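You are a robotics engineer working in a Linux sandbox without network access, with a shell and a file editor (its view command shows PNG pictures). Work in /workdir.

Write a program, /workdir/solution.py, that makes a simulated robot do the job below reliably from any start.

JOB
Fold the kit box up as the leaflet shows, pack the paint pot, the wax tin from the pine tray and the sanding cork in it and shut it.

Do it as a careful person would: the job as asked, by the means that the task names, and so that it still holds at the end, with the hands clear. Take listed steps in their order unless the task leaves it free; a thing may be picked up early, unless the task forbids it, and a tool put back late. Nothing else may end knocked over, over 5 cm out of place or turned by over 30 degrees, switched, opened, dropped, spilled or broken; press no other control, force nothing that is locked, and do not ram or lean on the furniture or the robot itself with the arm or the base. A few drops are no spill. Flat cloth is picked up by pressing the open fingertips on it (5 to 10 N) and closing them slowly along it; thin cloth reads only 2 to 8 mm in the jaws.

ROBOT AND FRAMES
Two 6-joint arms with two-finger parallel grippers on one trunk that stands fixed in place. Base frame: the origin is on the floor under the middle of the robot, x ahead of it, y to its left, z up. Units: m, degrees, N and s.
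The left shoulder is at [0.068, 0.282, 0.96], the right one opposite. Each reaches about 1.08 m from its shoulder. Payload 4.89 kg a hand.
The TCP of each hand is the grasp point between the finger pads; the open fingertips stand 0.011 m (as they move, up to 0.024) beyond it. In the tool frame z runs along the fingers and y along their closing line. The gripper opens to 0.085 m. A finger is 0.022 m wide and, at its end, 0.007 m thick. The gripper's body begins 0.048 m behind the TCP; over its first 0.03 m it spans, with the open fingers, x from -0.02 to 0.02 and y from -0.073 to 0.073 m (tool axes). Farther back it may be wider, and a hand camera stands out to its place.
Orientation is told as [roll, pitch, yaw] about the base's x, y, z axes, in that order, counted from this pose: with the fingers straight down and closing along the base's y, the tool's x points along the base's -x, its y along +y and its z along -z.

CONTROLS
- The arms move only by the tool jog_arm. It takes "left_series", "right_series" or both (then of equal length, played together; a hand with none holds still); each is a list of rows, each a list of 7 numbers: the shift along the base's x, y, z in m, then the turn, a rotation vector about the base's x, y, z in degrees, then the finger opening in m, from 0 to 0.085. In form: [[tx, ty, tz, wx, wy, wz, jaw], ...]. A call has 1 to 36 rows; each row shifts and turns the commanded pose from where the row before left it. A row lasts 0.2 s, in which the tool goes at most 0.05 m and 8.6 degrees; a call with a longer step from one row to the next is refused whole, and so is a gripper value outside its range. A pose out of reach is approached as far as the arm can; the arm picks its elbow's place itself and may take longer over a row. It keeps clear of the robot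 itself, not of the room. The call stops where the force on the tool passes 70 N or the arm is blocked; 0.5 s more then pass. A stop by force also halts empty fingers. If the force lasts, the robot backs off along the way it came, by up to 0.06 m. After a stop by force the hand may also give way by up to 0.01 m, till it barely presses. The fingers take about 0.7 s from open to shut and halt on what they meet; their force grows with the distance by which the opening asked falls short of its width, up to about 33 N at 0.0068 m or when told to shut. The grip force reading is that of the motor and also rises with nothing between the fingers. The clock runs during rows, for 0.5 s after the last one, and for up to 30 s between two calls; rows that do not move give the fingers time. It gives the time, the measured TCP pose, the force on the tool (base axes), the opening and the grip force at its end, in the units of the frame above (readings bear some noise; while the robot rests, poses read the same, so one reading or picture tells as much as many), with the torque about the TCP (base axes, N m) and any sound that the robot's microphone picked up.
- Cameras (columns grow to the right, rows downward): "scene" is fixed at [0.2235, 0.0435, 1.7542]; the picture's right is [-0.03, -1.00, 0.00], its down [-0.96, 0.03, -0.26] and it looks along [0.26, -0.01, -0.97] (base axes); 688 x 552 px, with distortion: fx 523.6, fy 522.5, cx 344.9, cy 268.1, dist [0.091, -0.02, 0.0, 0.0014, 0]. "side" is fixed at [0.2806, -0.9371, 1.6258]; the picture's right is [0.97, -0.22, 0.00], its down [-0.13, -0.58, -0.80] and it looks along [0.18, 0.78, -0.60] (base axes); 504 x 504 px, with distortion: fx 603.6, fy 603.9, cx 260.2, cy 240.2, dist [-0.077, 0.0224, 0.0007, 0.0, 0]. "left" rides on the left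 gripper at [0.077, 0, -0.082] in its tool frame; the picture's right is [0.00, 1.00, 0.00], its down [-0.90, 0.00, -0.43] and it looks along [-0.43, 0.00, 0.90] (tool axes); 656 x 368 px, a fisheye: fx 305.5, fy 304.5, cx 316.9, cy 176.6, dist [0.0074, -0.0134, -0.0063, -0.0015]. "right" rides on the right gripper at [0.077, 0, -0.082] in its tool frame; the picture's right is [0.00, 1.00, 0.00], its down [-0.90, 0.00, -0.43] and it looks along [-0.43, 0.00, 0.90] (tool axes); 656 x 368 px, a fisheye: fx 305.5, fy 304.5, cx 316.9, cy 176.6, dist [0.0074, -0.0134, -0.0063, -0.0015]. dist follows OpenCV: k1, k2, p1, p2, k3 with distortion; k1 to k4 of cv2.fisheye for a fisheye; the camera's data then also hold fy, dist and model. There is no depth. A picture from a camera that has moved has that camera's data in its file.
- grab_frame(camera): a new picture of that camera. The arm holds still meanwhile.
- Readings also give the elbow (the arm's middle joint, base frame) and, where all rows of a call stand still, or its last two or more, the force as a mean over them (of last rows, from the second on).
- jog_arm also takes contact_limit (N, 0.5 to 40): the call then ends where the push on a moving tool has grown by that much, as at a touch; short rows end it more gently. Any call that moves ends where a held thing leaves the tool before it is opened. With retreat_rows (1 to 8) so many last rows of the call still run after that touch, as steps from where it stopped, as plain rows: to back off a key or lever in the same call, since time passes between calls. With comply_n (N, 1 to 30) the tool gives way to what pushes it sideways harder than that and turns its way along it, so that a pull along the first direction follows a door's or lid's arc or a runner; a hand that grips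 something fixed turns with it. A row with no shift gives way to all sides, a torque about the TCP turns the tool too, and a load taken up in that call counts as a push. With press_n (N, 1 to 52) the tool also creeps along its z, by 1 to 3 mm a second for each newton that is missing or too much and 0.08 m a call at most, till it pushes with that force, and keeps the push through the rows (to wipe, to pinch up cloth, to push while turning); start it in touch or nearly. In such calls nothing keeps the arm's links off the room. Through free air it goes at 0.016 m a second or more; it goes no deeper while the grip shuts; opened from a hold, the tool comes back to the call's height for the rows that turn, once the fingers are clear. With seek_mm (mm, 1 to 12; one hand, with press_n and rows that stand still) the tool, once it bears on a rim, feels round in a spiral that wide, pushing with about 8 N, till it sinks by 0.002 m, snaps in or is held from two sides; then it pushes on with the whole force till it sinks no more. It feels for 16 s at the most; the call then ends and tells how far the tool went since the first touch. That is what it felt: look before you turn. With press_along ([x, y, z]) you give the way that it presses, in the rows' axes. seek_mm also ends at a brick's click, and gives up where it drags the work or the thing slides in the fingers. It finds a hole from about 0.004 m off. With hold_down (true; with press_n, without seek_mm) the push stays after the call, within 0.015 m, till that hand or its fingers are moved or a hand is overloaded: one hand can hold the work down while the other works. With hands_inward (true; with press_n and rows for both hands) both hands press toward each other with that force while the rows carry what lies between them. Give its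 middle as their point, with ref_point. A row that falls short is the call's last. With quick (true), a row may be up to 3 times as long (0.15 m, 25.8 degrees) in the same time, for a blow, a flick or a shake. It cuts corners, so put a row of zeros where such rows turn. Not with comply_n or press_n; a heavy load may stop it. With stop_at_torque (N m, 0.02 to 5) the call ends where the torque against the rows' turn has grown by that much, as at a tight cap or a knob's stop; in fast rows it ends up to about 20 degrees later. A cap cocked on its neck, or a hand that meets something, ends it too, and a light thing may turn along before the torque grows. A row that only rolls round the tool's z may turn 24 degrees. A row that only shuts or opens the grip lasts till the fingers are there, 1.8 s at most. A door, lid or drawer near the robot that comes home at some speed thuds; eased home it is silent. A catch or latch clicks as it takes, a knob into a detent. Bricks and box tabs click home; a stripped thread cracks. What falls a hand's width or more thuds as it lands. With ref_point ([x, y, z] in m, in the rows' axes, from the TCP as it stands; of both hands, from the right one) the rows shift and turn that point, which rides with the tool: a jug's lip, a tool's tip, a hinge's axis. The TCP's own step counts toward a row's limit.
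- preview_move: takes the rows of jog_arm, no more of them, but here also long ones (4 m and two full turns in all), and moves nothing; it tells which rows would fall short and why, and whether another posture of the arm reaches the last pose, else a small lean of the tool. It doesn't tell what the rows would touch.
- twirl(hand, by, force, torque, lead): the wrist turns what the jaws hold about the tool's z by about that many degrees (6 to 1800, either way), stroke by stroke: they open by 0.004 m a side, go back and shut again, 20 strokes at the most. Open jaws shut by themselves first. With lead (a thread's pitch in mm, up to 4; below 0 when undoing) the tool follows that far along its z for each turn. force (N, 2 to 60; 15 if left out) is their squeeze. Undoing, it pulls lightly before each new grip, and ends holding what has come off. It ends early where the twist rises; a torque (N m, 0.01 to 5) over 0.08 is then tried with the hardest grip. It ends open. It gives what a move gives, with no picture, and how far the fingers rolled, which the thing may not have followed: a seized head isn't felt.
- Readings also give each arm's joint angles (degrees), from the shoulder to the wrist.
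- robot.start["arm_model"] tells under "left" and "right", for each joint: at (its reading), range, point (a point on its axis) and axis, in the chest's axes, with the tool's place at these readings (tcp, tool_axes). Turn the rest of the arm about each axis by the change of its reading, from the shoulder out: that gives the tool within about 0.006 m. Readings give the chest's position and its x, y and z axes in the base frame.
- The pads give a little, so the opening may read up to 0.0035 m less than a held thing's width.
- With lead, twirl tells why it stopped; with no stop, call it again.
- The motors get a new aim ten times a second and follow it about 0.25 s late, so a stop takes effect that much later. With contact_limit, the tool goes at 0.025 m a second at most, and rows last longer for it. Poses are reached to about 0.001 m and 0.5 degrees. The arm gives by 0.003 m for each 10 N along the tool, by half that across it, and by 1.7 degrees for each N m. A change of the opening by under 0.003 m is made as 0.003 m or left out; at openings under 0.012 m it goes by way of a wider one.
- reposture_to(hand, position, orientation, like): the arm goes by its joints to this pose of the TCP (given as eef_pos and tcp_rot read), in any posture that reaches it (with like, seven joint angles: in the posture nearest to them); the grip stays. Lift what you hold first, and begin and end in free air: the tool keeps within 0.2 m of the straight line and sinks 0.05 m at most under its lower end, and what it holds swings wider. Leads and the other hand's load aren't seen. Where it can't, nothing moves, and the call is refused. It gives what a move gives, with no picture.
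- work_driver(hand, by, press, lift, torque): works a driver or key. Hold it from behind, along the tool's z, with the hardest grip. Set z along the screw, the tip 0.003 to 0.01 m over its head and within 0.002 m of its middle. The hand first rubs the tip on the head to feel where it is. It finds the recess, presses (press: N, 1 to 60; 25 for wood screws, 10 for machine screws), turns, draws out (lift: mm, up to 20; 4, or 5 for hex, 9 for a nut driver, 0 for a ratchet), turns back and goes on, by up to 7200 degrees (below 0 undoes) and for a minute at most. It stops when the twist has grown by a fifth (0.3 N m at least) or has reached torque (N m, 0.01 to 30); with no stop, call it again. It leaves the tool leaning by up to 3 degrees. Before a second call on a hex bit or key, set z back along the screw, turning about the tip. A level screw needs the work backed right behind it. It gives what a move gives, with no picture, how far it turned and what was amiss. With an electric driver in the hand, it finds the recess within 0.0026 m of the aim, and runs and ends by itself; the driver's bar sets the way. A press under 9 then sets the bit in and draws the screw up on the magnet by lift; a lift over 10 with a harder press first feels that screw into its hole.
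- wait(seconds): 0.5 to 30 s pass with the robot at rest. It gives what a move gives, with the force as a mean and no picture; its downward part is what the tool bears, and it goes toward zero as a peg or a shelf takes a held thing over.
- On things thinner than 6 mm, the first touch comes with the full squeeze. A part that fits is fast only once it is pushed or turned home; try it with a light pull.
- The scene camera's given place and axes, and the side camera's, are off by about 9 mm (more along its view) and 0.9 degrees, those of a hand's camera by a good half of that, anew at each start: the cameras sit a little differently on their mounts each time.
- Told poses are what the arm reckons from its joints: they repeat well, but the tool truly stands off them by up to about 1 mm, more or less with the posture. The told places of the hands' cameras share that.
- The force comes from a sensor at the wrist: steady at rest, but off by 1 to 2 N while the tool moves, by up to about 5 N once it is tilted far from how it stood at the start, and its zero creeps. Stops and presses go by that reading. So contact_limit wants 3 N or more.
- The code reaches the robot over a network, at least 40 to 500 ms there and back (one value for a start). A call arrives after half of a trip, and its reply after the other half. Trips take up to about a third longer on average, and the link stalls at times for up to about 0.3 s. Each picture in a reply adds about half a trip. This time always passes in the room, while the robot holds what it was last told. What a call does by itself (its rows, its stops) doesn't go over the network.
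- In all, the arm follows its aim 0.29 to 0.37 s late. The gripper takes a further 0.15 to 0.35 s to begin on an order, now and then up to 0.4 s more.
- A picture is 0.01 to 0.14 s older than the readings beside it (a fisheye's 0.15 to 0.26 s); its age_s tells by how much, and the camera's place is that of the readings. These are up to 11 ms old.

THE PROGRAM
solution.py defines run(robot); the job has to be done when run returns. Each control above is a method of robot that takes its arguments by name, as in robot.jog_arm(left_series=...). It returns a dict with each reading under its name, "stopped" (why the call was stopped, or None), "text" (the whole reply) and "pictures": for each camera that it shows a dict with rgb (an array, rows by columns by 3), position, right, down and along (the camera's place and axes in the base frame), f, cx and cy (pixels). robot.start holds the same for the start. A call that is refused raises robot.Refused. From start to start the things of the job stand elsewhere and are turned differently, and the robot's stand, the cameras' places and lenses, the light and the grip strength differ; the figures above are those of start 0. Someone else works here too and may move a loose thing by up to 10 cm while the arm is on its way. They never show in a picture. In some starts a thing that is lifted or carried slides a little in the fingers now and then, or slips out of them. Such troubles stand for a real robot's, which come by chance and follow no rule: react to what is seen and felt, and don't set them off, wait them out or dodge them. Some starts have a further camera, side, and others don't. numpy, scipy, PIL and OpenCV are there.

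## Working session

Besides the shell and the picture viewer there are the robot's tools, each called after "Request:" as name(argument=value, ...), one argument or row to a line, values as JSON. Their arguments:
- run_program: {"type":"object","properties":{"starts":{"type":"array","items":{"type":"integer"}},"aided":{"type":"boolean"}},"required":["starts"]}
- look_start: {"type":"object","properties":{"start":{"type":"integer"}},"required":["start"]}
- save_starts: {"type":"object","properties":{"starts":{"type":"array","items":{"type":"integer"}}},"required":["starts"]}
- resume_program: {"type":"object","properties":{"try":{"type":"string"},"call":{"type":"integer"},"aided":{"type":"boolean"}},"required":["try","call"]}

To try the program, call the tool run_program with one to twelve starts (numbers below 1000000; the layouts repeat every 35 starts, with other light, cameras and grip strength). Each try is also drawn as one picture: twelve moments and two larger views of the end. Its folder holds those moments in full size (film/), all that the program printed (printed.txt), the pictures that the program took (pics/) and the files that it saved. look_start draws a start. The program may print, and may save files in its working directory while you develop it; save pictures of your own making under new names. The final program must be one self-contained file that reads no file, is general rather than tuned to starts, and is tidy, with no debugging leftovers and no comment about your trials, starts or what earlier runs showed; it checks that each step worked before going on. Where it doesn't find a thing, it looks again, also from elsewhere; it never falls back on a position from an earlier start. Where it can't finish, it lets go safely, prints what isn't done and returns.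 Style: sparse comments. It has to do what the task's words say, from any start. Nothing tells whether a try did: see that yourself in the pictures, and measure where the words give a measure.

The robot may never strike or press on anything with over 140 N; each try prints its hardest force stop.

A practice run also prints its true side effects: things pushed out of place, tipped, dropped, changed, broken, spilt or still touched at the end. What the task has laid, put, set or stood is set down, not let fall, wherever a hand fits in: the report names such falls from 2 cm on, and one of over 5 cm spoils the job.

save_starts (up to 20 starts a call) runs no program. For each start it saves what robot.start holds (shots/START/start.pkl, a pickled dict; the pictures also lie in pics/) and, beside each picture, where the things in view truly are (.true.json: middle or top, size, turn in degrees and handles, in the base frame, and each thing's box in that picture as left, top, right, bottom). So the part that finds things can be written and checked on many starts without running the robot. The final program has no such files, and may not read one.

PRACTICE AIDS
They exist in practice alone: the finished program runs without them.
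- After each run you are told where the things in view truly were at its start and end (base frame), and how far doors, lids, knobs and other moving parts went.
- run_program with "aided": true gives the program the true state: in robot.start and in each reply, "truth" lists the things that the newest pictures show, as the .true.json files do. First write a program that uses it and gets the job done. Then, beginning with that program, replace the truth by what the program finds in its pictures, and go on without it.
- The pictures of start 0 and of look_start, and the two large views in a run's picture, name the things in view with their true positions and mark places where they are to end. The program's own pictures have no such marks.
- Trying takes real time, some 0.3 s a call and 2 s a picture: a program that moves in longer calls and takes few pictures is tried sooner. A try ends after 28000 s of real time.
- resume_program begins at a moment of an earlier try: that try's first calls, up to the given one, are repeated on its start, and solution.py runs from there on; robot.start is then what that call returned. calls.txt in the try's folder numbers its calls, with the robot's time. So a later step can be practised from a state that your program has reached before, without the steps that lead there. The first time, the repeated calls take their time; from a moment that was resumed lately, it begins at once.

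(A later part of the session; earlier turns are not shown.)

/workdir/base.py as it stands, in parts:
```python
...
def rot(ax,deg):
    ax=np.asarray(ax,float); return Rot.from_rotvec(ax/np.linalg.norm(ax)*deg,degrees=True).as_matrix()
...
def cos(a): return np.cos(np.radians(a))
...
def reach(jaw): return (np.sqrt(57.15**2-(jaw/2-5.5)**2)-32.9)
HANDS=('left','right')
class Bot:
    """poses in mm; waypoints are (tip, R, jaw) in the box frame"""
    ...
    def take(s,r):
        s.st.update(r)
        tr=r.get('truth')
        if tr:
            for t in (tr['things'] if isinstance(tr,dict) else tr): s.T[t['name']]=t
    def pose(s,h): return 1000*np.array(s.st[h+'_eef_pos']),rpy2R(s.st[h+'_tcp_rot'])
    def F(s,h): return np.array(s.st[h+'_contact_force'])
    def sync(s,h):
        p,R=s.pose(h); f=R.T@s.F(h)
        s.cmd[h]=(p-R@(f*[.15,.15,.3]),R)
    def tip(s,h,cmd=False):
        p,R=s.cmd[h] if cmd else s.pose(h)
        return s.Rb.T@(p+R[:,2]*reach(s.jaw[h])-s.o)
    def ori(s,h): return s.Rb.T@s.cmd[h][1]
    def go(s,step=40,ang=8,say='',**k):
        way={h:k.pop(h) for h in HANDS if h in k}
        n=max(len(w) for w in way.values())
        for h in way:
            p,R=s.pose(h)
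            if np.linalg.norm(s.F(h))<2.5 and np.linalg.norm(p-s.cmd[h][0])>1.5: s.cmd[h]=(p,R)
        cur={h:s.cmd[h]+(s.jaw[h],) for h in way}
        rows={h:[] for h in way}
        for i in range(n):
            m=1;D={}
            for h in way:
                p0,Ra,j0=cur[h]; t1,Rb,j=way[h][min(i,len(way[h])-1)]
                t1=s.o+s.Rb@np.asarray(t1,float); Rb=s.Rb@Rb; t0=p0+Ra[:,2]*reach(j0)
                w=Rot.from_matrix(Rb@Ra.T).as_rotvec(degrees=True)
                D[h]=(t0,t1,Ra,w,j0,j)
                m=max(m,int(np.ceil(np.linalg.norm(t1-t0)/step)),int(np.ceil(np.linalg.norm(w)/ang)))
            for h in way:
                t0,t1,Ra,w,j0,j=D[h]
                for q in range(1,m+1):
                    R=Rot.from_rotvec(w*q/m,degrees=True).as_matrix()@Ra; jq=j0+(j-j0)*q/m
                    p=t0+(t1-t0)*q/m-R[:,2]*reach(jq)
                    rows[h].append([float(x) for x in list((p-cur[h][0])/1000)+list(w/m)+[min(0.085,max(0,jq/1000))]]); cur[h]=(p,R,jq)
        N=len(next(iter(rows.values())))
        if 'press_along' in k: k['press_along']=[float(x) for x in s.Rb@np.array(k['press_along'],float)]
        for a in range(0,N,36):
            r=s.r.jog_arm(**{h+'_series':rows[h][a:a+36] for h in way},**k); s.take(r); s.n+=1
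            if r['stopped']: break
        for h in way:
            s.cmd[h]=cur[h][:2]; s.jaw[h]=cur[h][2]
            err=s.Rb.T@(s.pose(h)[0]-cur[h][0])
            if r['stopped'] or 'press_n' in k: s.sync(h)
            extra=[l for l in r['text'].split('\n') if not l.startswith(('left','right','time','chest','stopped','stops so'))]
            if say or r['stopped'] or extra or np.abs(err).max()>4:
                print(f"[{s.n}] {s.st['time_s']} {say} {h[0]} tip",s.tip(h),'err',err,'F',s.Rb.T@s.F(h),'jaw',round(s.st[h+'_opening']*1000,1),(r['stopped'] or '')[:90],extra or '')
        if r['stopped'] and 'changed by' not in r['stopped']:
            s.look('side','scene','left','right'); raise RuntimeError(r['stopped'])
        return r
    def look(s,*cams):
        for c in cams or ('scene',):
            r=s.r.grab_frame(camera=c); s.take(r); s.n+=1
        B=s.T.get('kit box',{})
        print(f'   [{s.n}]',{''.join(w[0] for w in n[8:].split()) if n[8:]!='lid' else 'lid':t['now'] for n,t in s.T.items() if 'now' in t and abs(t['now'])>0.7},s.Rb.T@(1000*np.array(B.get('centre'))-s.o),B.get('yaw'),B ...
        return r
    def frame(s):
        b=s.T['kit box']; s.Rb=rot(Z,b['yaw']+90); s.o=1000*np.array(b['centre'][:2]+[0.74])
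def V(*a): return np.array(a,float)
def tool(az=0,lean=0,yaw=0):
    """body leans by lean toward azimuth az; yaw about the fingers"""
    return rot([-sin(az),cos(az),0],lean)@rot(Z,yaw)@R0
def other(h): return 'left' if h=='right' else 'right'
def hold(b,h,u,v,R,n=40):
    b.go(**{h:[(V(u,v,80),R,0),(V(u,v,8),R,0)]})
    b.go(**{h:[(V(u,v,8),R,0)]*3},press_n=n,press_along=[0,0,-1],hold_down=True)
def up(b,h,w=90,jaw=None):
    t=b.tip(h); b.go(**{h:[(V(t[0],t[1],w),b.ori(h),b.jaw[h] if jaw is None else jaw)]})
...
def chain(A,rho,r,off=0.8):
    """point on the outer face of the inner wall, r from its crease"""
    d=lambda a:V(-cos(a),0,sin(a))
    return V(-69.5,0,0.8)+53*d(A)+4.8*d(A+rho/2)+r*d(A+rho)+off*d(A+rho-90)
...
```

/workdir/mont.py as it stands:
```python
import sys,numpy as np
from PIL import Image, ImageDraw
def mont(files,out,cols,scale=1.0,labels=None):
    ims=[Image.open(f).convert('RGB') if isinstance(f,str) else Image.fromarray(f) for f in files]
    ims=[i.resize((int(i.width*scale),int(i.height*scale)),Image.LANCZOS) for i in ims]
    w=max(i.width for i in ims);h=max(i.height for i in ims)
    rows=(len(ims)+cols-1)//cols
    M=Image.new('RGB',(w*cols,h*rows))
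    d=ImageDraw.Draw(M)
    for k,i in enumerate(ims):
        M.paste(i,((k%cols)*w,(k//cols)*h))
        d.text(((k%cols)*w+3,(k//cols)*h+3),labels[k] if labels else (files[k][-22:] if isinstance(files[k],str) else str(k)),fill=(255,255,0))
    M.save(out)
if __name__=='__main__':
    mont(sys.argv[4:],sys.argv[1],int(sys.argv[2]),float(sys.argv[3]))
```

Request:
run_program(
  starts=[29],
  aided=true,
)

```text
start 29: the program crashed; ended at 252 s after 125 calls; force stops 0; side effects: kit box is still touched; kit box inner is still touched; picture: runs/012_start29/film.png
truly, at the start (base frame, m): kit box middle [0.446, 0.186, 0.741], turned -90.0 degrees; paint pot middle [0.308, -0.203, 0.756], turned -24.0 degrees; kit box inside top [0.447, 0.186, 0.742], turned -90.0 degrees; wax tin middle [0.339, -0.134, 0.754], turned -24.0 degrees; sanding cork middle [0.371, -0.063, 0.754], turned -24.0 degrees; kit box left lid wing middle [0.638, 0.286, 0.741], turned to 0.0 degrees (shut 90.0, open 0.0); kit box lid middle [0.635, 0.186, 0.741], turned to 0.0 degrees (shut 90.0, open 0.0); kit box left back ear middle [0.542, 0.296, 0.741], turned to 0.0 degrees (shut 90.0, open 0.0); kit box back wall middle [0.542, 0.186, 0.741], turned to -0.0 degrees (shut 90.0, open 0.0); kit box lid flap middle [0.723, 0.186, 0.741], turned to 0.0 degrees (shut 90.0, open 0.0); kit box right lid wing middle [0.638, 0.085, 0.741], turned to 0.0 degrees (shut 90.0, open 0.0); kit box right back ear middle [0.541, 0.076, 0.741], turned to 0.0 degrees (shut 90.0, open 0.0); kit box left side middle [0.446, 0.296, 0.741], turned to -0.0 degrees (shut 90.0, open 0.0); pine tray middle [0.34, -0.132, 0.746], turned -24.0 degrees; yellow t-shirt middle [0.889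, 0.306, 0.775], its own corners (two of the hem, then the upper outer ends) [[0.913, 0.246, 0.741], [0.866, 0.297, 0.741], [0.9, 0.412, 0.741], [0.928, 0.33, 0.741]], the middle of its top edge [0.91, 0.322, 0.817], 17% lying open; kit box right side middle [0.446, 0.076, 0.741], turned to -0.0 degrees (shut 90.0, open 0.0)
truly, at the end (base frame, m): kit box middle [0.455, 0.189, 0.741], turned -89.0 degrees; paint pot middle [0.308, -0.203, 0.756], turned -24.0 degrees; kit box inside top [0.456, 0.189, 0.742], turned -89.0 degrees; wax tin middle [0.339, -0.134, 0.754], turned -24.0 degrees; sanding cork middle [0.371, -0.063, 0.754], turned -24.0 degrees; kit box inner wall middle [0.407, 0.188, 0.783], turned to 112.8 degrees (shut 90.0, open 0.0); kit box wall top middle [0.386, 0.188, 0.796], turned to 14.0 degrees (shut 90.0, open 0.0); kit box right front ear middle [0.389, 0.131, 0.77], turned to 89.8 degrees (shut 90.0, open 0.0); kit box front wall middle [0.385, 0.188, 0.768], turned to 89.8 degrees (shut 90.0, open 0.0); kit box left back ear middle [0.521, 0.248, 0.77], turned to 89.8 degrees (shut 90.0, open 0.0); kit box left side middle [0.453, 0.275, 0.767], turned to 85.0 degrees (shut 90.0, open 0.0); kit box back wall middle [0.551, 0.191, 0.741], turned to 0.0 degrees (shut 90.0, open 0.0); kit box right side middle [0.456, 0.103, 0.767], turned to 85.0 degrees (shut 90.0, open 0.0); kit box right back ear middle [0.523, 0.133, 0.77], turned to 90.0 degrees (shut 90.0, open 0.0); kit box lid middle [0.644, 0.192, 0.741], turned to -0.0 degrees (shut 90.0, open 0.0); kit box left lid wing middle [0.645, 0.293, 0.741], turned to 0.0 degrees (shut 90.0, open 0.0)
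truly, parts that move: kit box left lid wing turns from 90 (shut) to 0 (open) degrees: 0 at the start, 0 to 0 on the way, 0 at the end; kit box lid turns from 90 (shut) to 0 (open) degrees: 0 at the start, 0 to 0 on the way, -0 at the end; kit box left back ear turns from 90 (shut) to 0 (open) degrees: 0 at the start, -13.5 to 156.8 on the way, 89.8 at the end; kit box back wall turns from 90 (shut) to 0 (open) degrees: -0 at the start, -0 to -0 on the way, 0 at the end; kit box lid flap turns from 90 (shut) to 0 (open) degrees: 0 at the start, 0 to 0 on the way, 0 at the end; kit box right lid wing turns from 90 (shut) to 0 (open) degrees: 0 at the start, 0 to 0 on the way, 0 at the end; kit box right back ear turns from 90 (shut) to 0 (open) degrees: 0 at the start, -12.2 to 156.8 on the way, 90 at the end; kit box left side turns from 90 (shut) to 0 (open) degrees: -0 at the start, -0 to 144.3 on the way, 85 at the end
s': 79.5, 'rs': 78.5, 'lfe': 87.2, 'rfe': 88.7, 'iw': 29.0} [9. 3. 1.] -89.0 0
du 8.690696721573829
[108] 228.0 front r tip [-163.6   -9.7   29. ] err [-0.1  0.3 -0.7] F [-1.8 -0.7  0.6] jaw 0.0  
   [109] {'lbe': 89.8, 'rbe': 90.0, 'ls': 79.5, 'rs': 78.5, 'lfe': 87.2, 'rfe': 88.7, 'wt': 5.1, 'iw': 44.1} [9. 3. 1.] -89.0 0
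[110] 230.2 front r tip [-131.3   -9.6   68.9] err [ 0.1  0.3 -0.4] F [-1.3  0.3 -0.3] jaw 0.0  
   [111] {'lbe': 89.8, 'rbe': 90.0, 'ls': 79.5, 'rs': 78.5, 'lfe': 87.2, 'fw': 20.2, 'rfe': 88.7, 'wt': 9.8, 'iw': 55.0} [9. 3. 1.] -89.0 0
[112] 232.5 front r tip [-87.8  -9.9  88.5] err [-0.   0.  -0.5] F [-1.2  0.5  0.7] jaw 0.0  
   [113] {'lbe': 89.8, 'rbe': 90.0, 'ls': 79.5, 'rs': 78.5, 'lfe': 87.2, 'fw': 49.3, 'rfe': 88.7, 'wt': 10.3, 'iw': 57.1} [9. 3. 1.] -89.0 0
[114] 234.7 front r tip [-43.1  -9.7  85.3] err [-0.6  0.3 -0.2] F [-1.   0.6  1. ] jaw 0.0  
   [115] {'lbe': 89.8, 'rbe': 90.0, 'ls': 79.5, 'rs': 78.5, 'lfe': 87.2, 'fw': 78.1, 'rfe': 88.7, 'wt': 10.5, 'iw': 57.7} [9. 3. 1.] -89.0 0
   [117] {'lbe': 89.8, 'rbe': 90.0, 'ls': 79.5, 'rs': 78.5, 'lfe': 87.2, 'fw': 39.7, 'rfe': 88.7, 'wt': 1.0, 'iw': 29.9} [9. 3. 1.] -89.0 0
[119] 246.6 roll1 r tip [-69.4 -29.1  61.1] err [-0.1  0.9  0.3] F [0.2 0.5 2.5] jaw 85.2  
   [120] {'lbe': 89.8, 'rbe': 90.0, 'ls': 80.4, 'rs': 79.8, 'lfe': 92.5, 'fw': 89.5, 'rfe': 94.1, 'wt': 10.7, 'iw': 65.0} [9. 3. 1.] -89.0 0
[121] 251.0 roll2 r tip [-42.3 -29.3  30.3] err [0.9 0.7 1.6] F [ 0.4 -0.9  1.7] jaw 38.4 stopped in row 14 (right hand): the held thing left the tool; the commanded pose is now th 
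   [125] {'lbe': 89.8, 'rbe': 90.0, 'ls': 85.0, 'rs': 85.0, 'lfe': 90.2, 'fw': 89.9, 'rfe': 89.9, 'wt': 14.0, 'iw': 112.6} [9. 3. 1.] -89.0 0
Traceback (most recent call last):
  File "solution.py", line 216, in run
    front(b,'right')
    ~~~~~^^^^^^^^^^^
  File "solution.py", line 160, in front
    b.go(**{h:way},step=5,say='roll2'); b.look(h)
    ~~~~^^^^^^^^^^^^^^^^^^^^^^^^^^^^^^
  File "solution.py", line 73, in go
    s.look('side','scene','left','right'); raise RuntimeError(r['stopped'])
                                           ^^^^^^^^^^^^^^^^^^^^^^^^^^^^^^^^
RuntimeError: stopped in row 14 (right hand): the held thing left the tool; the commanded pose is now the measured one
```

```bash
cd /workdir; cut -c1-200 runs/012_start29/printed.txt | head -90; tail -12 runs/012_start29/calls.txt | cut -c1-200; ls runs/012_start29/pics | tail -12
```

```text
[5] 9.4  l tip [ -0.4 152.2  -0.1] err [-0.4 -0.3  5.9] F [-0.6 -0.7  2.5] jaw 0.0 stopped in row 5 (left hand): the force on the tool changed by as much as was asked; the c 
  edge [ -0.1 147.4  -0.1] [-0.8  8.3  1.7]
  edge [ -0.  147.3   0.3] [ 0.6 12.5 -0.3]
[8] 13.9 pry l tip [  0.2 144.9  16.6] err [0.2 3.4 1. ] F [0.5 9.9 0.4] jaw 0.0  
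[9] 15.6 pry l tip [  0.3 133.5  36.2] err [0.3 2.4 2.8] F [-1.1  8.9  5.6] jaw 0.0  
[10] 17.5 pry l tip [  0.2 110.3  50.8] err [0.2 0.8 3.4] F [-0.2  4.1  6.7] jaw 0.0  
   [11] {'ls': 73.3} [1. 0. 1.] -90.0 0
   [13] {'ls': 35.1} [1. 0. 1.] -90.0 0
[14] 22.6 lifted l tip [  0.9 126.1  31.5] err [0.9 0.2 0.1] F [0.2 1.5 0.5] jaw 0.0  
[16] 33.7 fold l tip [ 1.4 62.2 25.3] err [1.4 0.3 0.9] F [-0.8  2.9  3.7] jaw 0.0  
   [17] {'lbe': -13.5, 'ls': 144.3, 'lfe': -13.5} [1. 1. 1.] -90.0 0
   [19] {'ls': 85.3} [1. 1. 1.] -90.0 0
[20] 38.0  r tip [ -0.1 -27.  100.4] err [-1.4 -1.9 -9.6] F [-0.6 -0.9 -0.3] jaw 0.0  
[25] 46.7  r tip [  -0.4 -152.1    0. ] err [-0.4  0.4  6. ] F [-0.2 -0.5  0.1] jaw 0.0 stopped in row 5 (right hand): the force on the tool changed by as much as was asked; the  
  edge [  -0.1 -146.9   -0.3] [ 0.5 -2.5  1.7]
[27] 49.5  r tip [   0.  -146.9   -0.2] err [ 0.  -4.1  0.5] F [ -0.2 -12.    3.8] jaw 0.0  
  edge [   0.  -146.9   -0.2] [ -0.2 -12.1   3.7]
[28] 51.0 pry r tip [   0.2 -144.7   14.3] err [ 0.2 -4.3 -0.5] F [ 1.9 -9.6  0.5] jaw 0.0  
[29] 52.6 pry r tip [   0.2 -133.8   34.6] err [ 0.1 -3.6  2.2] F [  1.4 -10.8   6.7] jaw 0.0  
[30] 55.3 pry r tip [   0.  -109.5   46. ] err [ 0.  -0.6 -0.1] F [-0.7 -1.5 -0.6] jaw 0.0  
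   [31] {'ls': 85.2, 'rs': 73.5} [2. 1. 1.] -90.0 0
   [33] {'ls': 85.2, 'rs': 36.9} [2. 1. 1.] -90.0 0
[34] 59.6 lifted r tip [   0.9 -126.3   31.2] err [ 0.9 -0.8 -0.2] F [ 0.  -1.7  0.4] jaw 0.0  
[36] 70.7 fold r tip [  1.  -61.8  25.2] err [ 1.  -0.3  0.8] F [ 0.5 -4.2  1.9] jaw 0.0  
   [37] {'rbe': -12.2, 'ls': 85.2, 'rs': 143.7, 'rfe': -12.2} [2. 1. 1.] -90.0 0
   [39] {'ls': 85.2, 'rs': 84.9} [2. 1. 1.] -90.0 0
[41] 79.8 wrench r tip [-46.3 -61.2  29.4] err [ 1.  -0.5 -0.6] F [-1.  0.  0.] jaw 42.4  
   [42] {'ls': 85.2, 'rs': 84.1, 'rfe': 98.4} [2. 1. 1.] -90.0 0
   [44] {'ls': 85.2, 'rs': 82.6, 'rfe': 49.5} [2. 1. 1.] -90.0 0
[45] 88.8 ear r tip [-63.5 -94.8  30. ] err [-0.1 -1.2  0. ] F [-0.9 -0.2 -0.1] jaw 83.3  
[46] 95.2 pinch r tip [-30.7 -74.5  29.6] err [ 0.5  0.  -0.4] F [-0.2 -0.5 -0.2] jaw 24.8  
   [47] {'ls': 85.2, 'rs': 86.0, 'rfe': 154.4} [2. 1. 1.] -90.0 0
   [50] {'ls': 85.2, 'rs': 78.9, 'rfe': 88.7} [3. 1. 1.] -90.0 0
[52] 108.7 wrench r tip [ 48.4 -60.8  29.8] err [ 0.9 -0.1 -0.2] F [ 0.1 -0.3  0. ] jaw 42.0  
   [53] {'rbe': 102.5, 'ls': 85.2, 'rs': 84.5, 'rfe': 88.7} [3. 1. 1.] -90.0 0
   [55] {'rbe': 51.8, 'ls': 85.2, 'rs': 82.3, 'rfe': 88.7} [3. 1. 1.] -90.0 0
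[56] 117.0 ear r tip [ 63.8 -93.5  29.9] err [ 0.4  0.1 -0.1] F [ 0.8 -0.2 -0.1] jaw 84.4  
[57] 123.4 pinch r tip [ 32.  -74.4  30.1] err [0.6 0.1 0.1] F [ 0.5 -0.2 -0.4] jaw 24.4  
   [58] {'rbe': 156.8, 'ls': 85.2, 'rs': 85.8, 'rfe': 88.7} [3. 1. 1.] -90.0 0
   [61] {'rbe': 90.0, 'ls': 85.2, 'rs': 78.5, 'rfe': 88.7} [3. 1. 1.] -90.0 0
[68] 146.0 wrench l tip [-46.1  60.9  29.7] err [ 1.2  0.1 -0.3] F [-0.7  0.  -0.1] jaw 42.8  
   [69] {'rbe': 90.0, 'ls': 88.2, 'rs': 78.5, 'lfe': 97.6, 'rfe': 88.7} [3. 2. 1.] -90.0 0
   [71] {'rbe': 90.0, 'ls': 85.6, 'rs': 78.5, 'lfe': 49.3, 'rfe': 88.7} [3. 2. 1.] -90.0 0
[72] 154.9 ear l tip [-62.9  95.   29.4] err [ 0.5  1.4 -0.6] F [-0.8 -0.2  0. ] jaw 84.8  
[73] 161.4 pinch l tip [-31.4  73.9  30.8] err [-0.2 -0.6  0.8] F [-0.5  0.6  0. ] jaw 24.8  
   [74] {'rbe': 90.0, 'ls': 90.6, 'rs': 78.5, 'lfe': 152.6, 'rfe': 88.7} [4. 2. 1.] -90.0 0
   [77] {'rbe': 90.0, 'ls': 80.1, 'rs': 78.5, 'lfe': 87.2, 'rfe': 88.7} [4. 3. 1.] -89.0 0
[79] 174.8 wrench l tip [47.3 59.8 30. ] err [-0.1 -1.   0. ] F [ 0.3  0.1 -0.3] jaw 42.8  
   [80] {'lbe': 103.3, 'rbe': 90.0, 'ls': 90.6, 'rs': 78.5, 'lfe': 87.2, 'rfe': 88.7} [4. 3. 1.] -89.0 0
   [82] {'lbe': 52.7, 'rbe': 90.0, 'ls': 85.9, 'rs': 78.5, 'lfe': 87.2, 'rfe': 88.7} [4. 3. 1.] -89.0 0
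[83] 183.1 ear l tip [63.6 92.2 30.6] err [ 0.1 -1.4  0.6] F [ 0.7  0.4 -0.2] jaw 85.2  
[84] 189.6 pinch l tip [30.7 74.8 29.9] err [-0.6  0.3 -0.1] F [ 0.1  0.6 -0.8] jaw 24.0  
   [85] {'lbe': 156.8, 'rbe': 90.0, 'ls': 91.5, 'rs': 78.5, 'lfe': 87.2, 'rfe': 88.7} [4. 3. 1.] -89.0 0
   [88] {'lbe': 89.8, 'rbe': 90.0, 'ls': 79.5, 'rs': 78.5, 'lfe': 87.2, 'rfe': 88.7} [4. 3. 1.] -89.0 0
[89] 196.7  r tip [  0.8 -26.3 100.3] err [-1.2 -2.6 -9.7] F [-0.9 -0.3 -0.3] jaw 0.0  
[93] 206.9  l tip [35.1 19.3  2.4] err [-0.2 -0.7 -5.6] F [-8.6  0.3 31.6] jaw 0.0  
[95] 211.2  r tip [-196.1  -10.3    0. ] err [-0.1 -0.2  6. ] F [ 0.  -0.2 -0.3] jaw 0.0 stopped in row 6 (right hand): the force on the tool changed by as much as was asked; the  
  edge [-189.2   -9.9   -0.1] [-1.2  0.3  1.5]
  edge [-186.    -9.7    0. ] [-1.3 -0.1  1.5]
  edge [-184.    -9.5   -0.1] [-4.3 -0.1  2.4]
  edge [-183.5  -10.     0.1] [-11.1  -0.2   3.4]
  edge [-183.   -10.     0.1] [-9.9 -0.2  2.9]
[101] 218.6  r tip [-182.3   -9.7    0. ] err [-4.2  0.3  0.7] F [-14.1  -2.3   4. ] jaw 0.0  
[102] 220.1 pry r tip [-179.4  -10.    15.3] err [-3.7  0.  -0.3] F [-11.9  -1.6   2.2] jaw 0.0  
[103] 221.7 pry r tip [-168.5   -9.9   35. ] err [-3.5  0.1  1.1] F [-11.6  -1.8   7.3] jaw 0.0  
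[104] 223.7 pry r tip [-137.4  -10.    49.4] err [ 0.3  0.  -0.1] F [-1.5 -0.4  0.9] jaw 0.0  
   [105] {'lbe': 89.8, 'rbe': 90.0, 'ls': 79.5, 'rs': 78.5, 'lfe': 87.2, 'fw': 7.0, 'rfe': 88.7, 'wt': 12.2, 'iw': 62.1} [9. 3. 1.] -89.0 0
   [107] {'lbe': 89.8, 'rbe': 90.0, 'ls': 79.5, 'rs': 78.5, 'lfe': 87.2, 'rfe': 88.7, 'iw': 29.0} [9. 3. 1.] -89.0 0
du 8.690696721573829
[108] 228.0 front r tip [-163.6   -9.7   29. ] err [-0.1  0.3 -0.7] F [-1.8 -0.7  0.6] jaw 0.0  
   [109] {'lbe': 89.8, 'rbe': 90.0, 'ls': 79.5, 'rs': 78.5, 'lfe': 87.2, 'rfe': 88.7, 'wt': 5.1, 'iw': 44.1} [9. 3. 1.] -89.0 0
[110] 230.2 front r tip [-131.3   -9.6   68.9] err [ 0.1  0.3 -0.4] F [-1.3  0.3 -0.3] jaw 0.0  
   [111] {'lbe': 89.8, 'rbe': 90.0, 'ls': 79.5, 'rs': 78.5, 'lfe': 87.2, 'fw': 20.2, 'rfe': 88.7, 'wt': 9.8, 'iw': 55.0} [9. 3. 1.] -89.0 0
[112] 232.5 front r tip [-87.8  -9.9  88.5] err [-0.   0.  -0.5] F [-1.2  0.5  0.7] jaw 0.0  
   [113] {'lbe': 89.8, 'rbe': 90.0, 'ls': 79.5, 'rs': 78.5, 'lfe': 87.2, 'fw': 49.3, 'rfe': 88.7, 'wt': 10.3, 'iw': 57.1} [9. 3. 1.] -89.0 0
[114] 234.7 front r tip [-43.1  -9.7  85.3] err [-0.6  0.3 -0.2] F [-1.   0.6  1. ] jaw 0.0  
   [115] {'lbe': 89.8, 'rbe': 90.0, 'ls': 79.5, 'rs': 78.5, 'lfe': 87.2, 'fw': 78.1, 'rfe': 88.7, 'wt': 10.5, 'iw': 57.7} [9. 3. 1.] -89.0 0
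   [117] {'lbe': 89.8, 'rbe': 90.0, 'ls': 79.5, 'rs': 78.5, 'lfe': 87.2, 'fw': 39.7, 'rfe': 88.7, 'wt': 1.0, 'iw': 29.9} [9. 3. 1.] -89.0 0
[119] 246.6 roll1 r tip [-69.4 -29.1  61.1] err [-0.1  0.9  0.3] F [0.2 0.5 2.5] jaw 85.2  
   [120] {'lbe': 89.8, 'rbe': 90.0, 'ls': 80.4, 'rs': 79.8, 'lfe': 92.5, 'fw': 89.5, 'rfe': 94.1, 'wt': 10.7, 'iw': 65.0} [9. 3. 1.] -89.0 0
[121] 251.0 roll2 r tip [-42.3 -29.3  30.3] err [0.9 0.7 1.6] F [ 0.4 -0.9  1.7] jaw 38.4 stopped in row 14 (right hand): the held thing left the tool; the commanded pose is now th 
   [125] {'lbe': 89.8, 'rbe': 90.0, 'ls': 85.0, 'rs': 85.0, 'lfe': 90.2, 'fw': 89.9, 'rfe': 89.9, 'wt': 14.0, 'iw': 112.6} [9. 3. 1.] -89.0 0
Traceback (most recent call last):
  File "solution.py", line 216, in run
    front(b,'right')
    ~~~~~^^^^^^^^^^^
114 234.7 s jog_arm
115 234.8 s grab_frame
116 238.6 s jog_arm
117 238.8 s grab_frame
118 242.5 s jog_arm
119 246.6 s jog_arm
120 246.8 s grab_frame
121 251.0 s jog_arm
122 251.2 s grab_frame
123 251.5 s grab_frame
124 251.8 s grab_frame
125 252.2 s grab_frame
144_right.json
144_right.png
148_right.json
148_right.png
150_side.json
150_side.png
151_scene.json
151_scene.png
152_left.json
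152_left.png
153_right.json
153_right.png
```

```bash
cd /workdir
cd runs/012_start29/pics; python3 ../../../mont.py /tmp/m.png 2 1.0 144_right.png 148_right.png 153_right.png 152_left.png 150_side.png 151_scene.png
```

```text
(no output)
```

View /tmp/m.png

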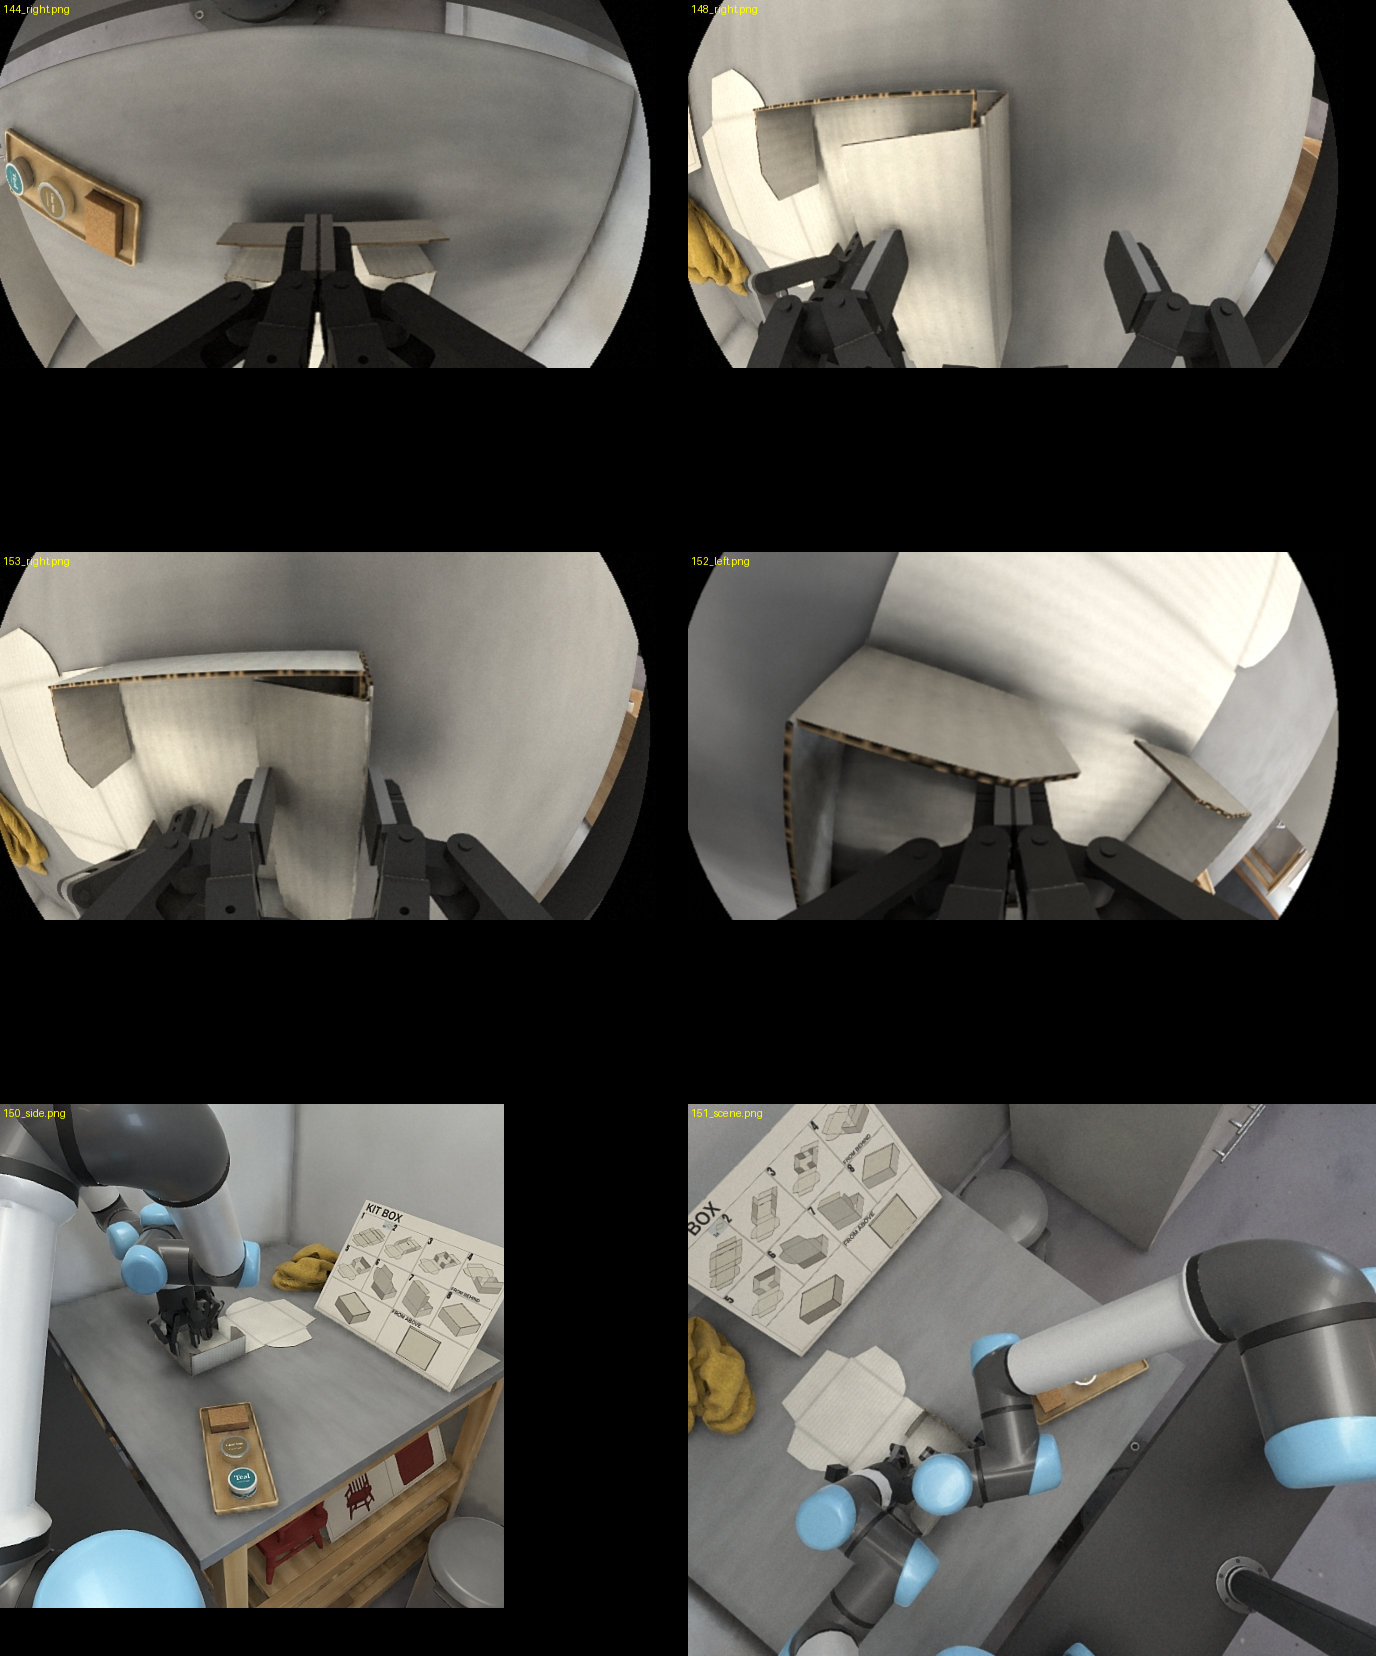

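```bash
cd /workdir && python3 - <<'E'
s=open('base.py').read()
a=s.index('    def go(s,'); c=s.index('    def look(')
new='''    def go(s,step=40,ang=8,say='',**k):
        way={h:k.pop(h) for h in HANDS if h in k}
        if 'press_along' in k: k['press_along']=[float(x) for x in s.Rb@np.array(k['press_along'],float)]
        n=max(len(w) for w in way.values())
        todo=[{h:(s.o+s.Rb@np.asarray(w[min(i,len(w)-1)][0],float),s.Rb@w[min(i,len(w)-1)][1],w[min(i,len(w)-1)][2]) for h,w in way.items()} for i in range(n)]
        for h in way:
            p,R=s.pose(h)
            if np.linalg.norm(s.F(h))<2.5 and np.linalg.norm(p-s.cmd[h][0])>1.5: s.cmd[h]=(p,R)
        while todo:
            cur={h:(s.cmd[h][0]+s.cmd[h][1][:,2]*reach(s.jaw[h]),s.cmd[h][1],s.jaw[h]) for h in way}
            fine=[]
            for goal in todo:
                w={h:Rot.from_matrix(goal[h][1]@cur[h][1].T).as_rotvec(degrees=True) for h in way}
                m=max([1]+[int(np.ceil(max(np.linalg.norm(goal[h][0]-cur[h][0])/step,np.linalg.norm(w[h])/ang)-1e-6)) for h in way])
                for q in np.arange(1,m+1)/m:
                    fine.append({h:(cur[h][0]+(goal[h][0]-cur[h][0])*q,Rot.from_rotvec(w[h]*q,degrees=True).as_matrix()@cur[h][1],cur[h][2]+(goal[h][2]-cur[h][2])*q) for h in way})
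                cur=goal
            rows={h:[] for h in way}
            for goal in fine[:36]:
                for h in way:
                    t,R,j=goal[h]; p=t-R[:,2]*reach(j)
                    w=Rot.from_matrix(R@s.cmd[h][1].T).as_rotvec(degrees=True)
                    rows[h].append([float(x) for x in list((p-s.cmd[h][0])/1000)+list(w)+[min(0.085,max(0,j/1000))]])
                    s.cmd[h]=(p,R); s.jaw[h]=j
            r=s.r.jog_arm(**{h+'_series':rows[h] for h in way},**k); s.take(r); s.n+=1
            todo=fine[36:]; stop=r['stopped'] or ''
            for h in way:
                err=s.Rb.T@(s.pose(h)[0]-s.cmd[h][0])
                if stop or 'press_n' in k: s.sync(h)
                extra=[l for l in r['text'].split('\\n') if not l.startswith(('left','right','time','chest','stopped','stops so'))]
                if (say and not todo) or (stop and 'changed by' not in stop) or extra or (np.abs(err).max()>5 and not stop and 'press_n' not in k):
                    print(f"[{s.n}] {s.st['time_s']} {say} {h[0]} tip",s.tip(h),'err',err,'F',s.Rb.T@s.F(h),'jaw',round(s.st[h+'_opening']*1000,1),stop[:70],extra or '')
            if 'left the tool' in stop:
                i=int(stop.split('row ')[1].split()[0]); todo=fine[i:]
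                for h in way: s.jaw[h]=fine[i-1][h][2]
            elif 'changed by' in stop: break
            elif stop:
                s.look('side','scene','left','right'); raise RuntimeError(stop)
        return r
'''
s=s[:a]+new+s[c:]
a=s.index('def hold('); c=s.index('def up(')
s=s[:a]+'''def hold(b,h,u,v,R,n=35):
    b.go(**{h:[(V(u,v,80),R,0),(V(u,v,7),R,0)]})
    f0=b.Rb.T@b.F(h); t=V(u,v,2.5-n/4)
    b.go(**{h:[(t,R,0)]},step=2)
    for _ in range(3):
        f=b.Rb.T@b.F(h)-f0
        print('  hold',b.tip(h),f)
        if np.hypot(*f[:2])<2.5 and abs(f[2]-n)<6: break
        t=t+(f-n*Z)/4.5
        b.go(**{h:[(t,R,0)]},step=2)
'''+s[c:]
s=s.replace("s.o=1000*np.array(b['centre'][:2]+[0.74])","s.o=1000*np.array(b['centre'][:2]+[0.74]); print('frame',s.o,b['yaw']+90)")
open('base.py','w').write(s)
E
cat > e.py <<'E'
def run(robot):
    b=Bot(robot); b.o=V(446,186,740); h='right'; du=8.69; v=-30*Y
    def grip(inner,lean,jaw,c):
        R=tool(180,lean,90); y=rot(-Y,lean)@X
        return (inner-y*(jaw/2+c)+v+X*du,R,jaw)
    def both(rho,r):
        p=chain(89,rho,r); lean=np.interp(rho,[100,150],[10,0])
        return grip(p,lean,max(0,(p[0]+71)/cos(lean)),0)
    b.go(**{h:[both(rho,40) for rho in (140,150,160,168)]},step=5,say='roll3'); b.look(h)
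    p,R,j=both(176,38)
    b.go(**{h:[(p,R,j)]*3},step=5,say='roll4'); b.look(h)
    p=V(-67.1+du,-30,16)
    b.go(**{h:[(p,R,3)]*5},step=5,say='roll5'); b.look(h)
    b.go(**{h:[(p,R,30)]*3+[(p+Z*80,R,30)]}); b.look(h)
    up(b,'left',120)
    b.go(left=[(V(100,150,200),tool(yaw=-80),0)],right=[(V(-30,-120,120),tool(yaw=90),85)])
    b.look('scene','side','right')
E
cat base.py e.py > solution.py; python3 -c "import solution"
```

```text
(no output)
```

Request:
resume_program(
  try="012_start29",
  call=121,
  aided=true,
)

```text
start 29: the program ran to its end; ended at 268 s after 13 calls; force stops 0; side effects: none; picture: runs/013_start29/film.png
truly, at the start (base frame, m): kit box middle [0.446, 0.186, 0.741], turned -90.0 degrees; paint pot middle [0.308, -0.203, 0.756], turned -24.0 degrees; kit box inside top [0.447, 0.186, 0.742], turned -90.0 degrees; wax tin middle [0.339, -0.134, 0.754], turned -24.0 degrees; sanding cork middle [0.371, -0.063, 0.754], turned -24.0 degrees; kit box left lid wing middle [0.638, 0.286, 0.741], turned to 0.0 degrees (shut 90.0, open 0.0); kit box lid middle [0.635, 0.186, 0.741], turned to 0.0 degrees (shut 90.0, open 0.0); kit box left back ear middle [0.542, 0.296, 0.741], turned to 0.0 degrees (shut 90.0, open 0.0); kit box back wall middle [0.542, 0.186, 0.741], turned to -0.0 degrees (shut 90.0, open 0.0); kit box lid flap middle [0.723, 0.186, 0.741], turned to 0.0 degrees (shut 90.0, open 0.0); kit box right lid wing middle [0.638, 0.085, 0.741], turned to 0.0 degrees (shut 90.0, open 0.0); kit box right back ear middle [0.541, 0.076, 0.741], turned to 0.0 degrees (shut 90.0, open 0.0); kit box left side middle [0.446, 0.296, 0.741], turned to -0.0 degrees (shut 90.0, open 0.0); pine tray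 middle [0.34, -0.132, 0.746], turned -24.0 degrees; yellow t-shirt middle [0.889, 0.306, 0.775], its own corners (two of the hem, then the upper outer ends) [[0.913, 0.246, 0.741], [0.866, 0.297, 0.741], [0.9, 0.412, 0.741], [0.928, 0.33, 0.741]], the middle of its top edge [0.91, 0.322, 0.817], 17% lying open; kit box right side middle [0.446, 0.076, 0.741], turned to -0.0 degrees (shut 90.0, open 0.0)
truly, at the end (base frame, m): kit box middle [0.455, 0.189, 0.741], turned -89.0 degrees; paint pot middle [0.308, -0.203, 0.756], turned -24.0 degrees; kit box inside top [0.456, 0.189, 0.742], turned -89.0 degrees; wax tin middle [0.339, -0.134, 0.754], turned -24.0 degrees; sanding cork middle [0.371, -0.063, 0.754], turned -24.0 degrees; kit box right side middle [0.456, 0.104, 0.768], turned to 85.7 degrees (shut 90.0, open 0.0); kit box right front ear middle [0.388, 0.132, 0.769], turned to 88.5 degrees (shut 90.0, open 0.0); kit box inner wall middle [0.374, 0.188, 0.799], turned to 73.2 degrees (shut 90.0, open 0.0); kit box wall top middle [0.351, 0.188, 0.785], turned to 27.2 degrees (shut 90.0, open 0.0); kit box right back ear middle [0.523, 0.133, 0.769], turned to 90.0 degrees (shut 90.0, open 0.0); kit box front wall middle [0.368, 0.188, 0.762], turned to 51.4 degrees (shut 90.0, open 0.0); kit box left front ear middle [0.385, 0.244, 0.769], turned to 87.2 degrees (shut 90.0, open 0.0); kit box left back ear middle [0.521, 0.247, 0.769], turned to 89.8 degrees (shut 90.0, open 0.0); kit box left side middle [0.453, 0.275, 0.768], turned to 86.0 degrees (shut 90.0, open 0.0); kit box back wall middle [0.551, 0.191, 0.741], turned to 0.0 degrees (shut 90.0, open 0.0); pine tray middle [0.34, -0.132, 0.746], turned -24.0 degrees
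truly, parts that move: kit box left lid wing turns from 90 (shut) to 0 (open) degrees: 0 at the start, 0 to 0 on the way, 0 at the end; kit box lid turns from 90 (shut) to 0 (open) degrees: 0 at the start, 0 to 0 on the way, -0 at the end; kit box left back ear turns from 90 (shut) to 0 (open) degrees: 0 at the start, -13.5 to 156.8 on the way, 89.8 at the end; kit box back wall turns from 90 (shut) to 0 (open) degrees: -0 at the start, -0 to -0 on the way, 0 at the end; kit box lid flap turns from 90 (shut) to 0 (open) degrees: 0 at the start, 0 to 0 on the way, 0 at the end; kit box right lid wing turns from 90 (shut) to 0 (open) degrees: 0 at the start, 0 to 0 on the way, 0 at the end; kit box right back ear turns from 90 (shut) to 0 (open) degrees: 0 at the start, -12.2 to 156.8 on the way, 90 at the end; kit box left side turns from 90 (shut) to 0 (open) degrees: -0 at the start, -0 to 144.3 on the way, 86 at the end
[1] 253.8 roll3 r tip [-53.8 -29.7  19.3] err [1.  0.3 3.7] F [1.9 1.1 4.6] jaw 15.1  
   [2] {'iw': 117.4, 'wt': 49.0, 'rfe': 89.6, 'fw': 89.7, 'lbe': 89.8, 'ls': 87.4, 'rs': 87.4, 'rbe': 90.0, 'lfe': 89.6} [9. 3. 1.] -89.0 0
[3] 255.5 roll4 r tip [-57.2 -30.3  16.7] err [ 0.4 -0.3  0.4] F [ 1.6 -0.6 -0.7] jaw 10.0  
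   [4] {'iw': 124.5, 'wt': 51.1, 'rfe': 89.9, 'fw': 90.4, 'lbe': 89.8, 'ls': 88.0, 'rs': 88.0, 'rbe': 90.0, 'lfe': 89.9} [9. 3. 1.] -89.0 0
[5] 258.7 roll5 r tip [-58.1 -30.5  16.5] err [ 0.3 -0.5  0.5] F [ 2.   0.6 -0.3] jaw 6.5  
   [6] {'iw': 125.2, 'wt': 54.3, 'rfe': 90.0, 'fw': 90.5, 'lbe': 89.8, 'ls': 88.1, 'rs': 88.1, 'rbe': 90.0, 'lfe': 90.0} [9. 3. 1.] -89.0 0
   [8] {'iw': 73.2, 'wt': 27.2, 'rfe': 88.5, 'fw': 51.5, 'lbe': 89.8, 'ls': 86.0, 'rs': 85.7, 'rbe': 90.0, 'lfe': 87.2} [9. 3. 1.] -89.0 0
   [13] {'iw': 73.2, 'wt': 27.2, 'rfe': 88.5, 'fw': 51.4, 'lbe': 89.8, 'ls': 86.0, 'rs': 85.7, 'rbe': 90.0, 'lfe': 87.2} [9. 3. 1.] -89.0 0
```

```bash
cd /workdir/runs/013_start29; ls pics | grep png; cd pics; python3 ../../../mont.py /tmp/m.png 2 1.0 $(ls *_right.png | tail -6)
```

```text
152_right.png
155_right.png
157_right.png
159_right.png
162_scene.png
163_side.png
164_right.png
```

View /tmp/m.png

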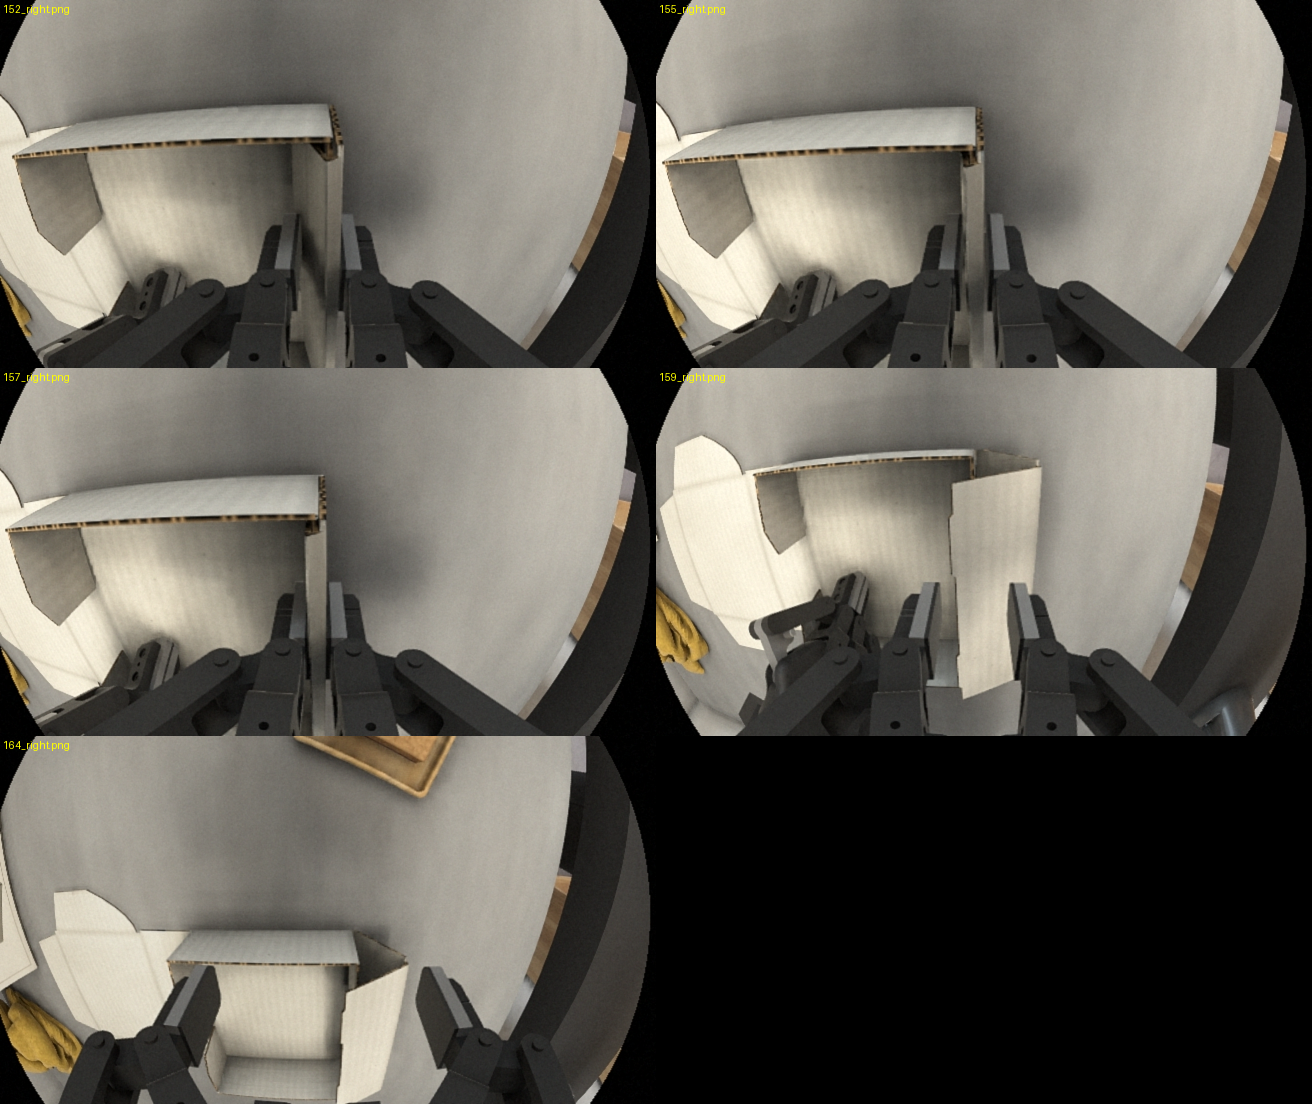

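```bash
cd /workdir && cat > e.py <<'E'
def run(robot):
    b=Bot(robot); b.o=V(446,186,740); h='right'; du=8.69; v=-30*Y
    def grip(inner,lean,jaw,c):
        R=tool(180,lean,90); y=rot(-Y,lean)@X
        return (inner-y*(jaw/2+c)+v+X*du,R,jaw)
    def both(rho,r):
        p=chain(89,rho,r); lean=np.interp(rho,[100,150],[10,0])
        return grip(p,lean,max(0,(p[0]+71)/cos(lean)),0)
    b.go(**{h:[both(rho,36) for rho in (140,150,160,168)]},step=5,say='roll3'); b.look(h)
    p,R,j=both(176,33)
    b.go(**{h:[(p,R,j)]*3},step=5,say='roll4'); b.look(h)
    p=V(-66.8+du,-30,22)
    b.go(**{h:[(p,R,3)]*5},step=5,say='roll5'); b.look(h)
    for d in (3,6,9,12):
        r=b.go(**{h:[(p-Z*d,R,3)]},step=1,say='down'); b.look(h); print(b.st['right_gripper_force'])
    print(r['text'])
    p=p-Z*12
    b.go(**{h:[(p,R,30)]*3}); b.look(h)
    b.go(**{h:[(p+Z*80,R,30)]}); b.look(h)
    up(b,'left',120)
    b.go(left=[(V(100,150,200),tool(yaw=-80),0)],right=[(V(-30,-120,120),tool(yaw=90),85)])
    b.look('scene','side','right')
E
cat base.py e.py > solution.py; python3 -c "import solution"
```

```text
(no output)
```

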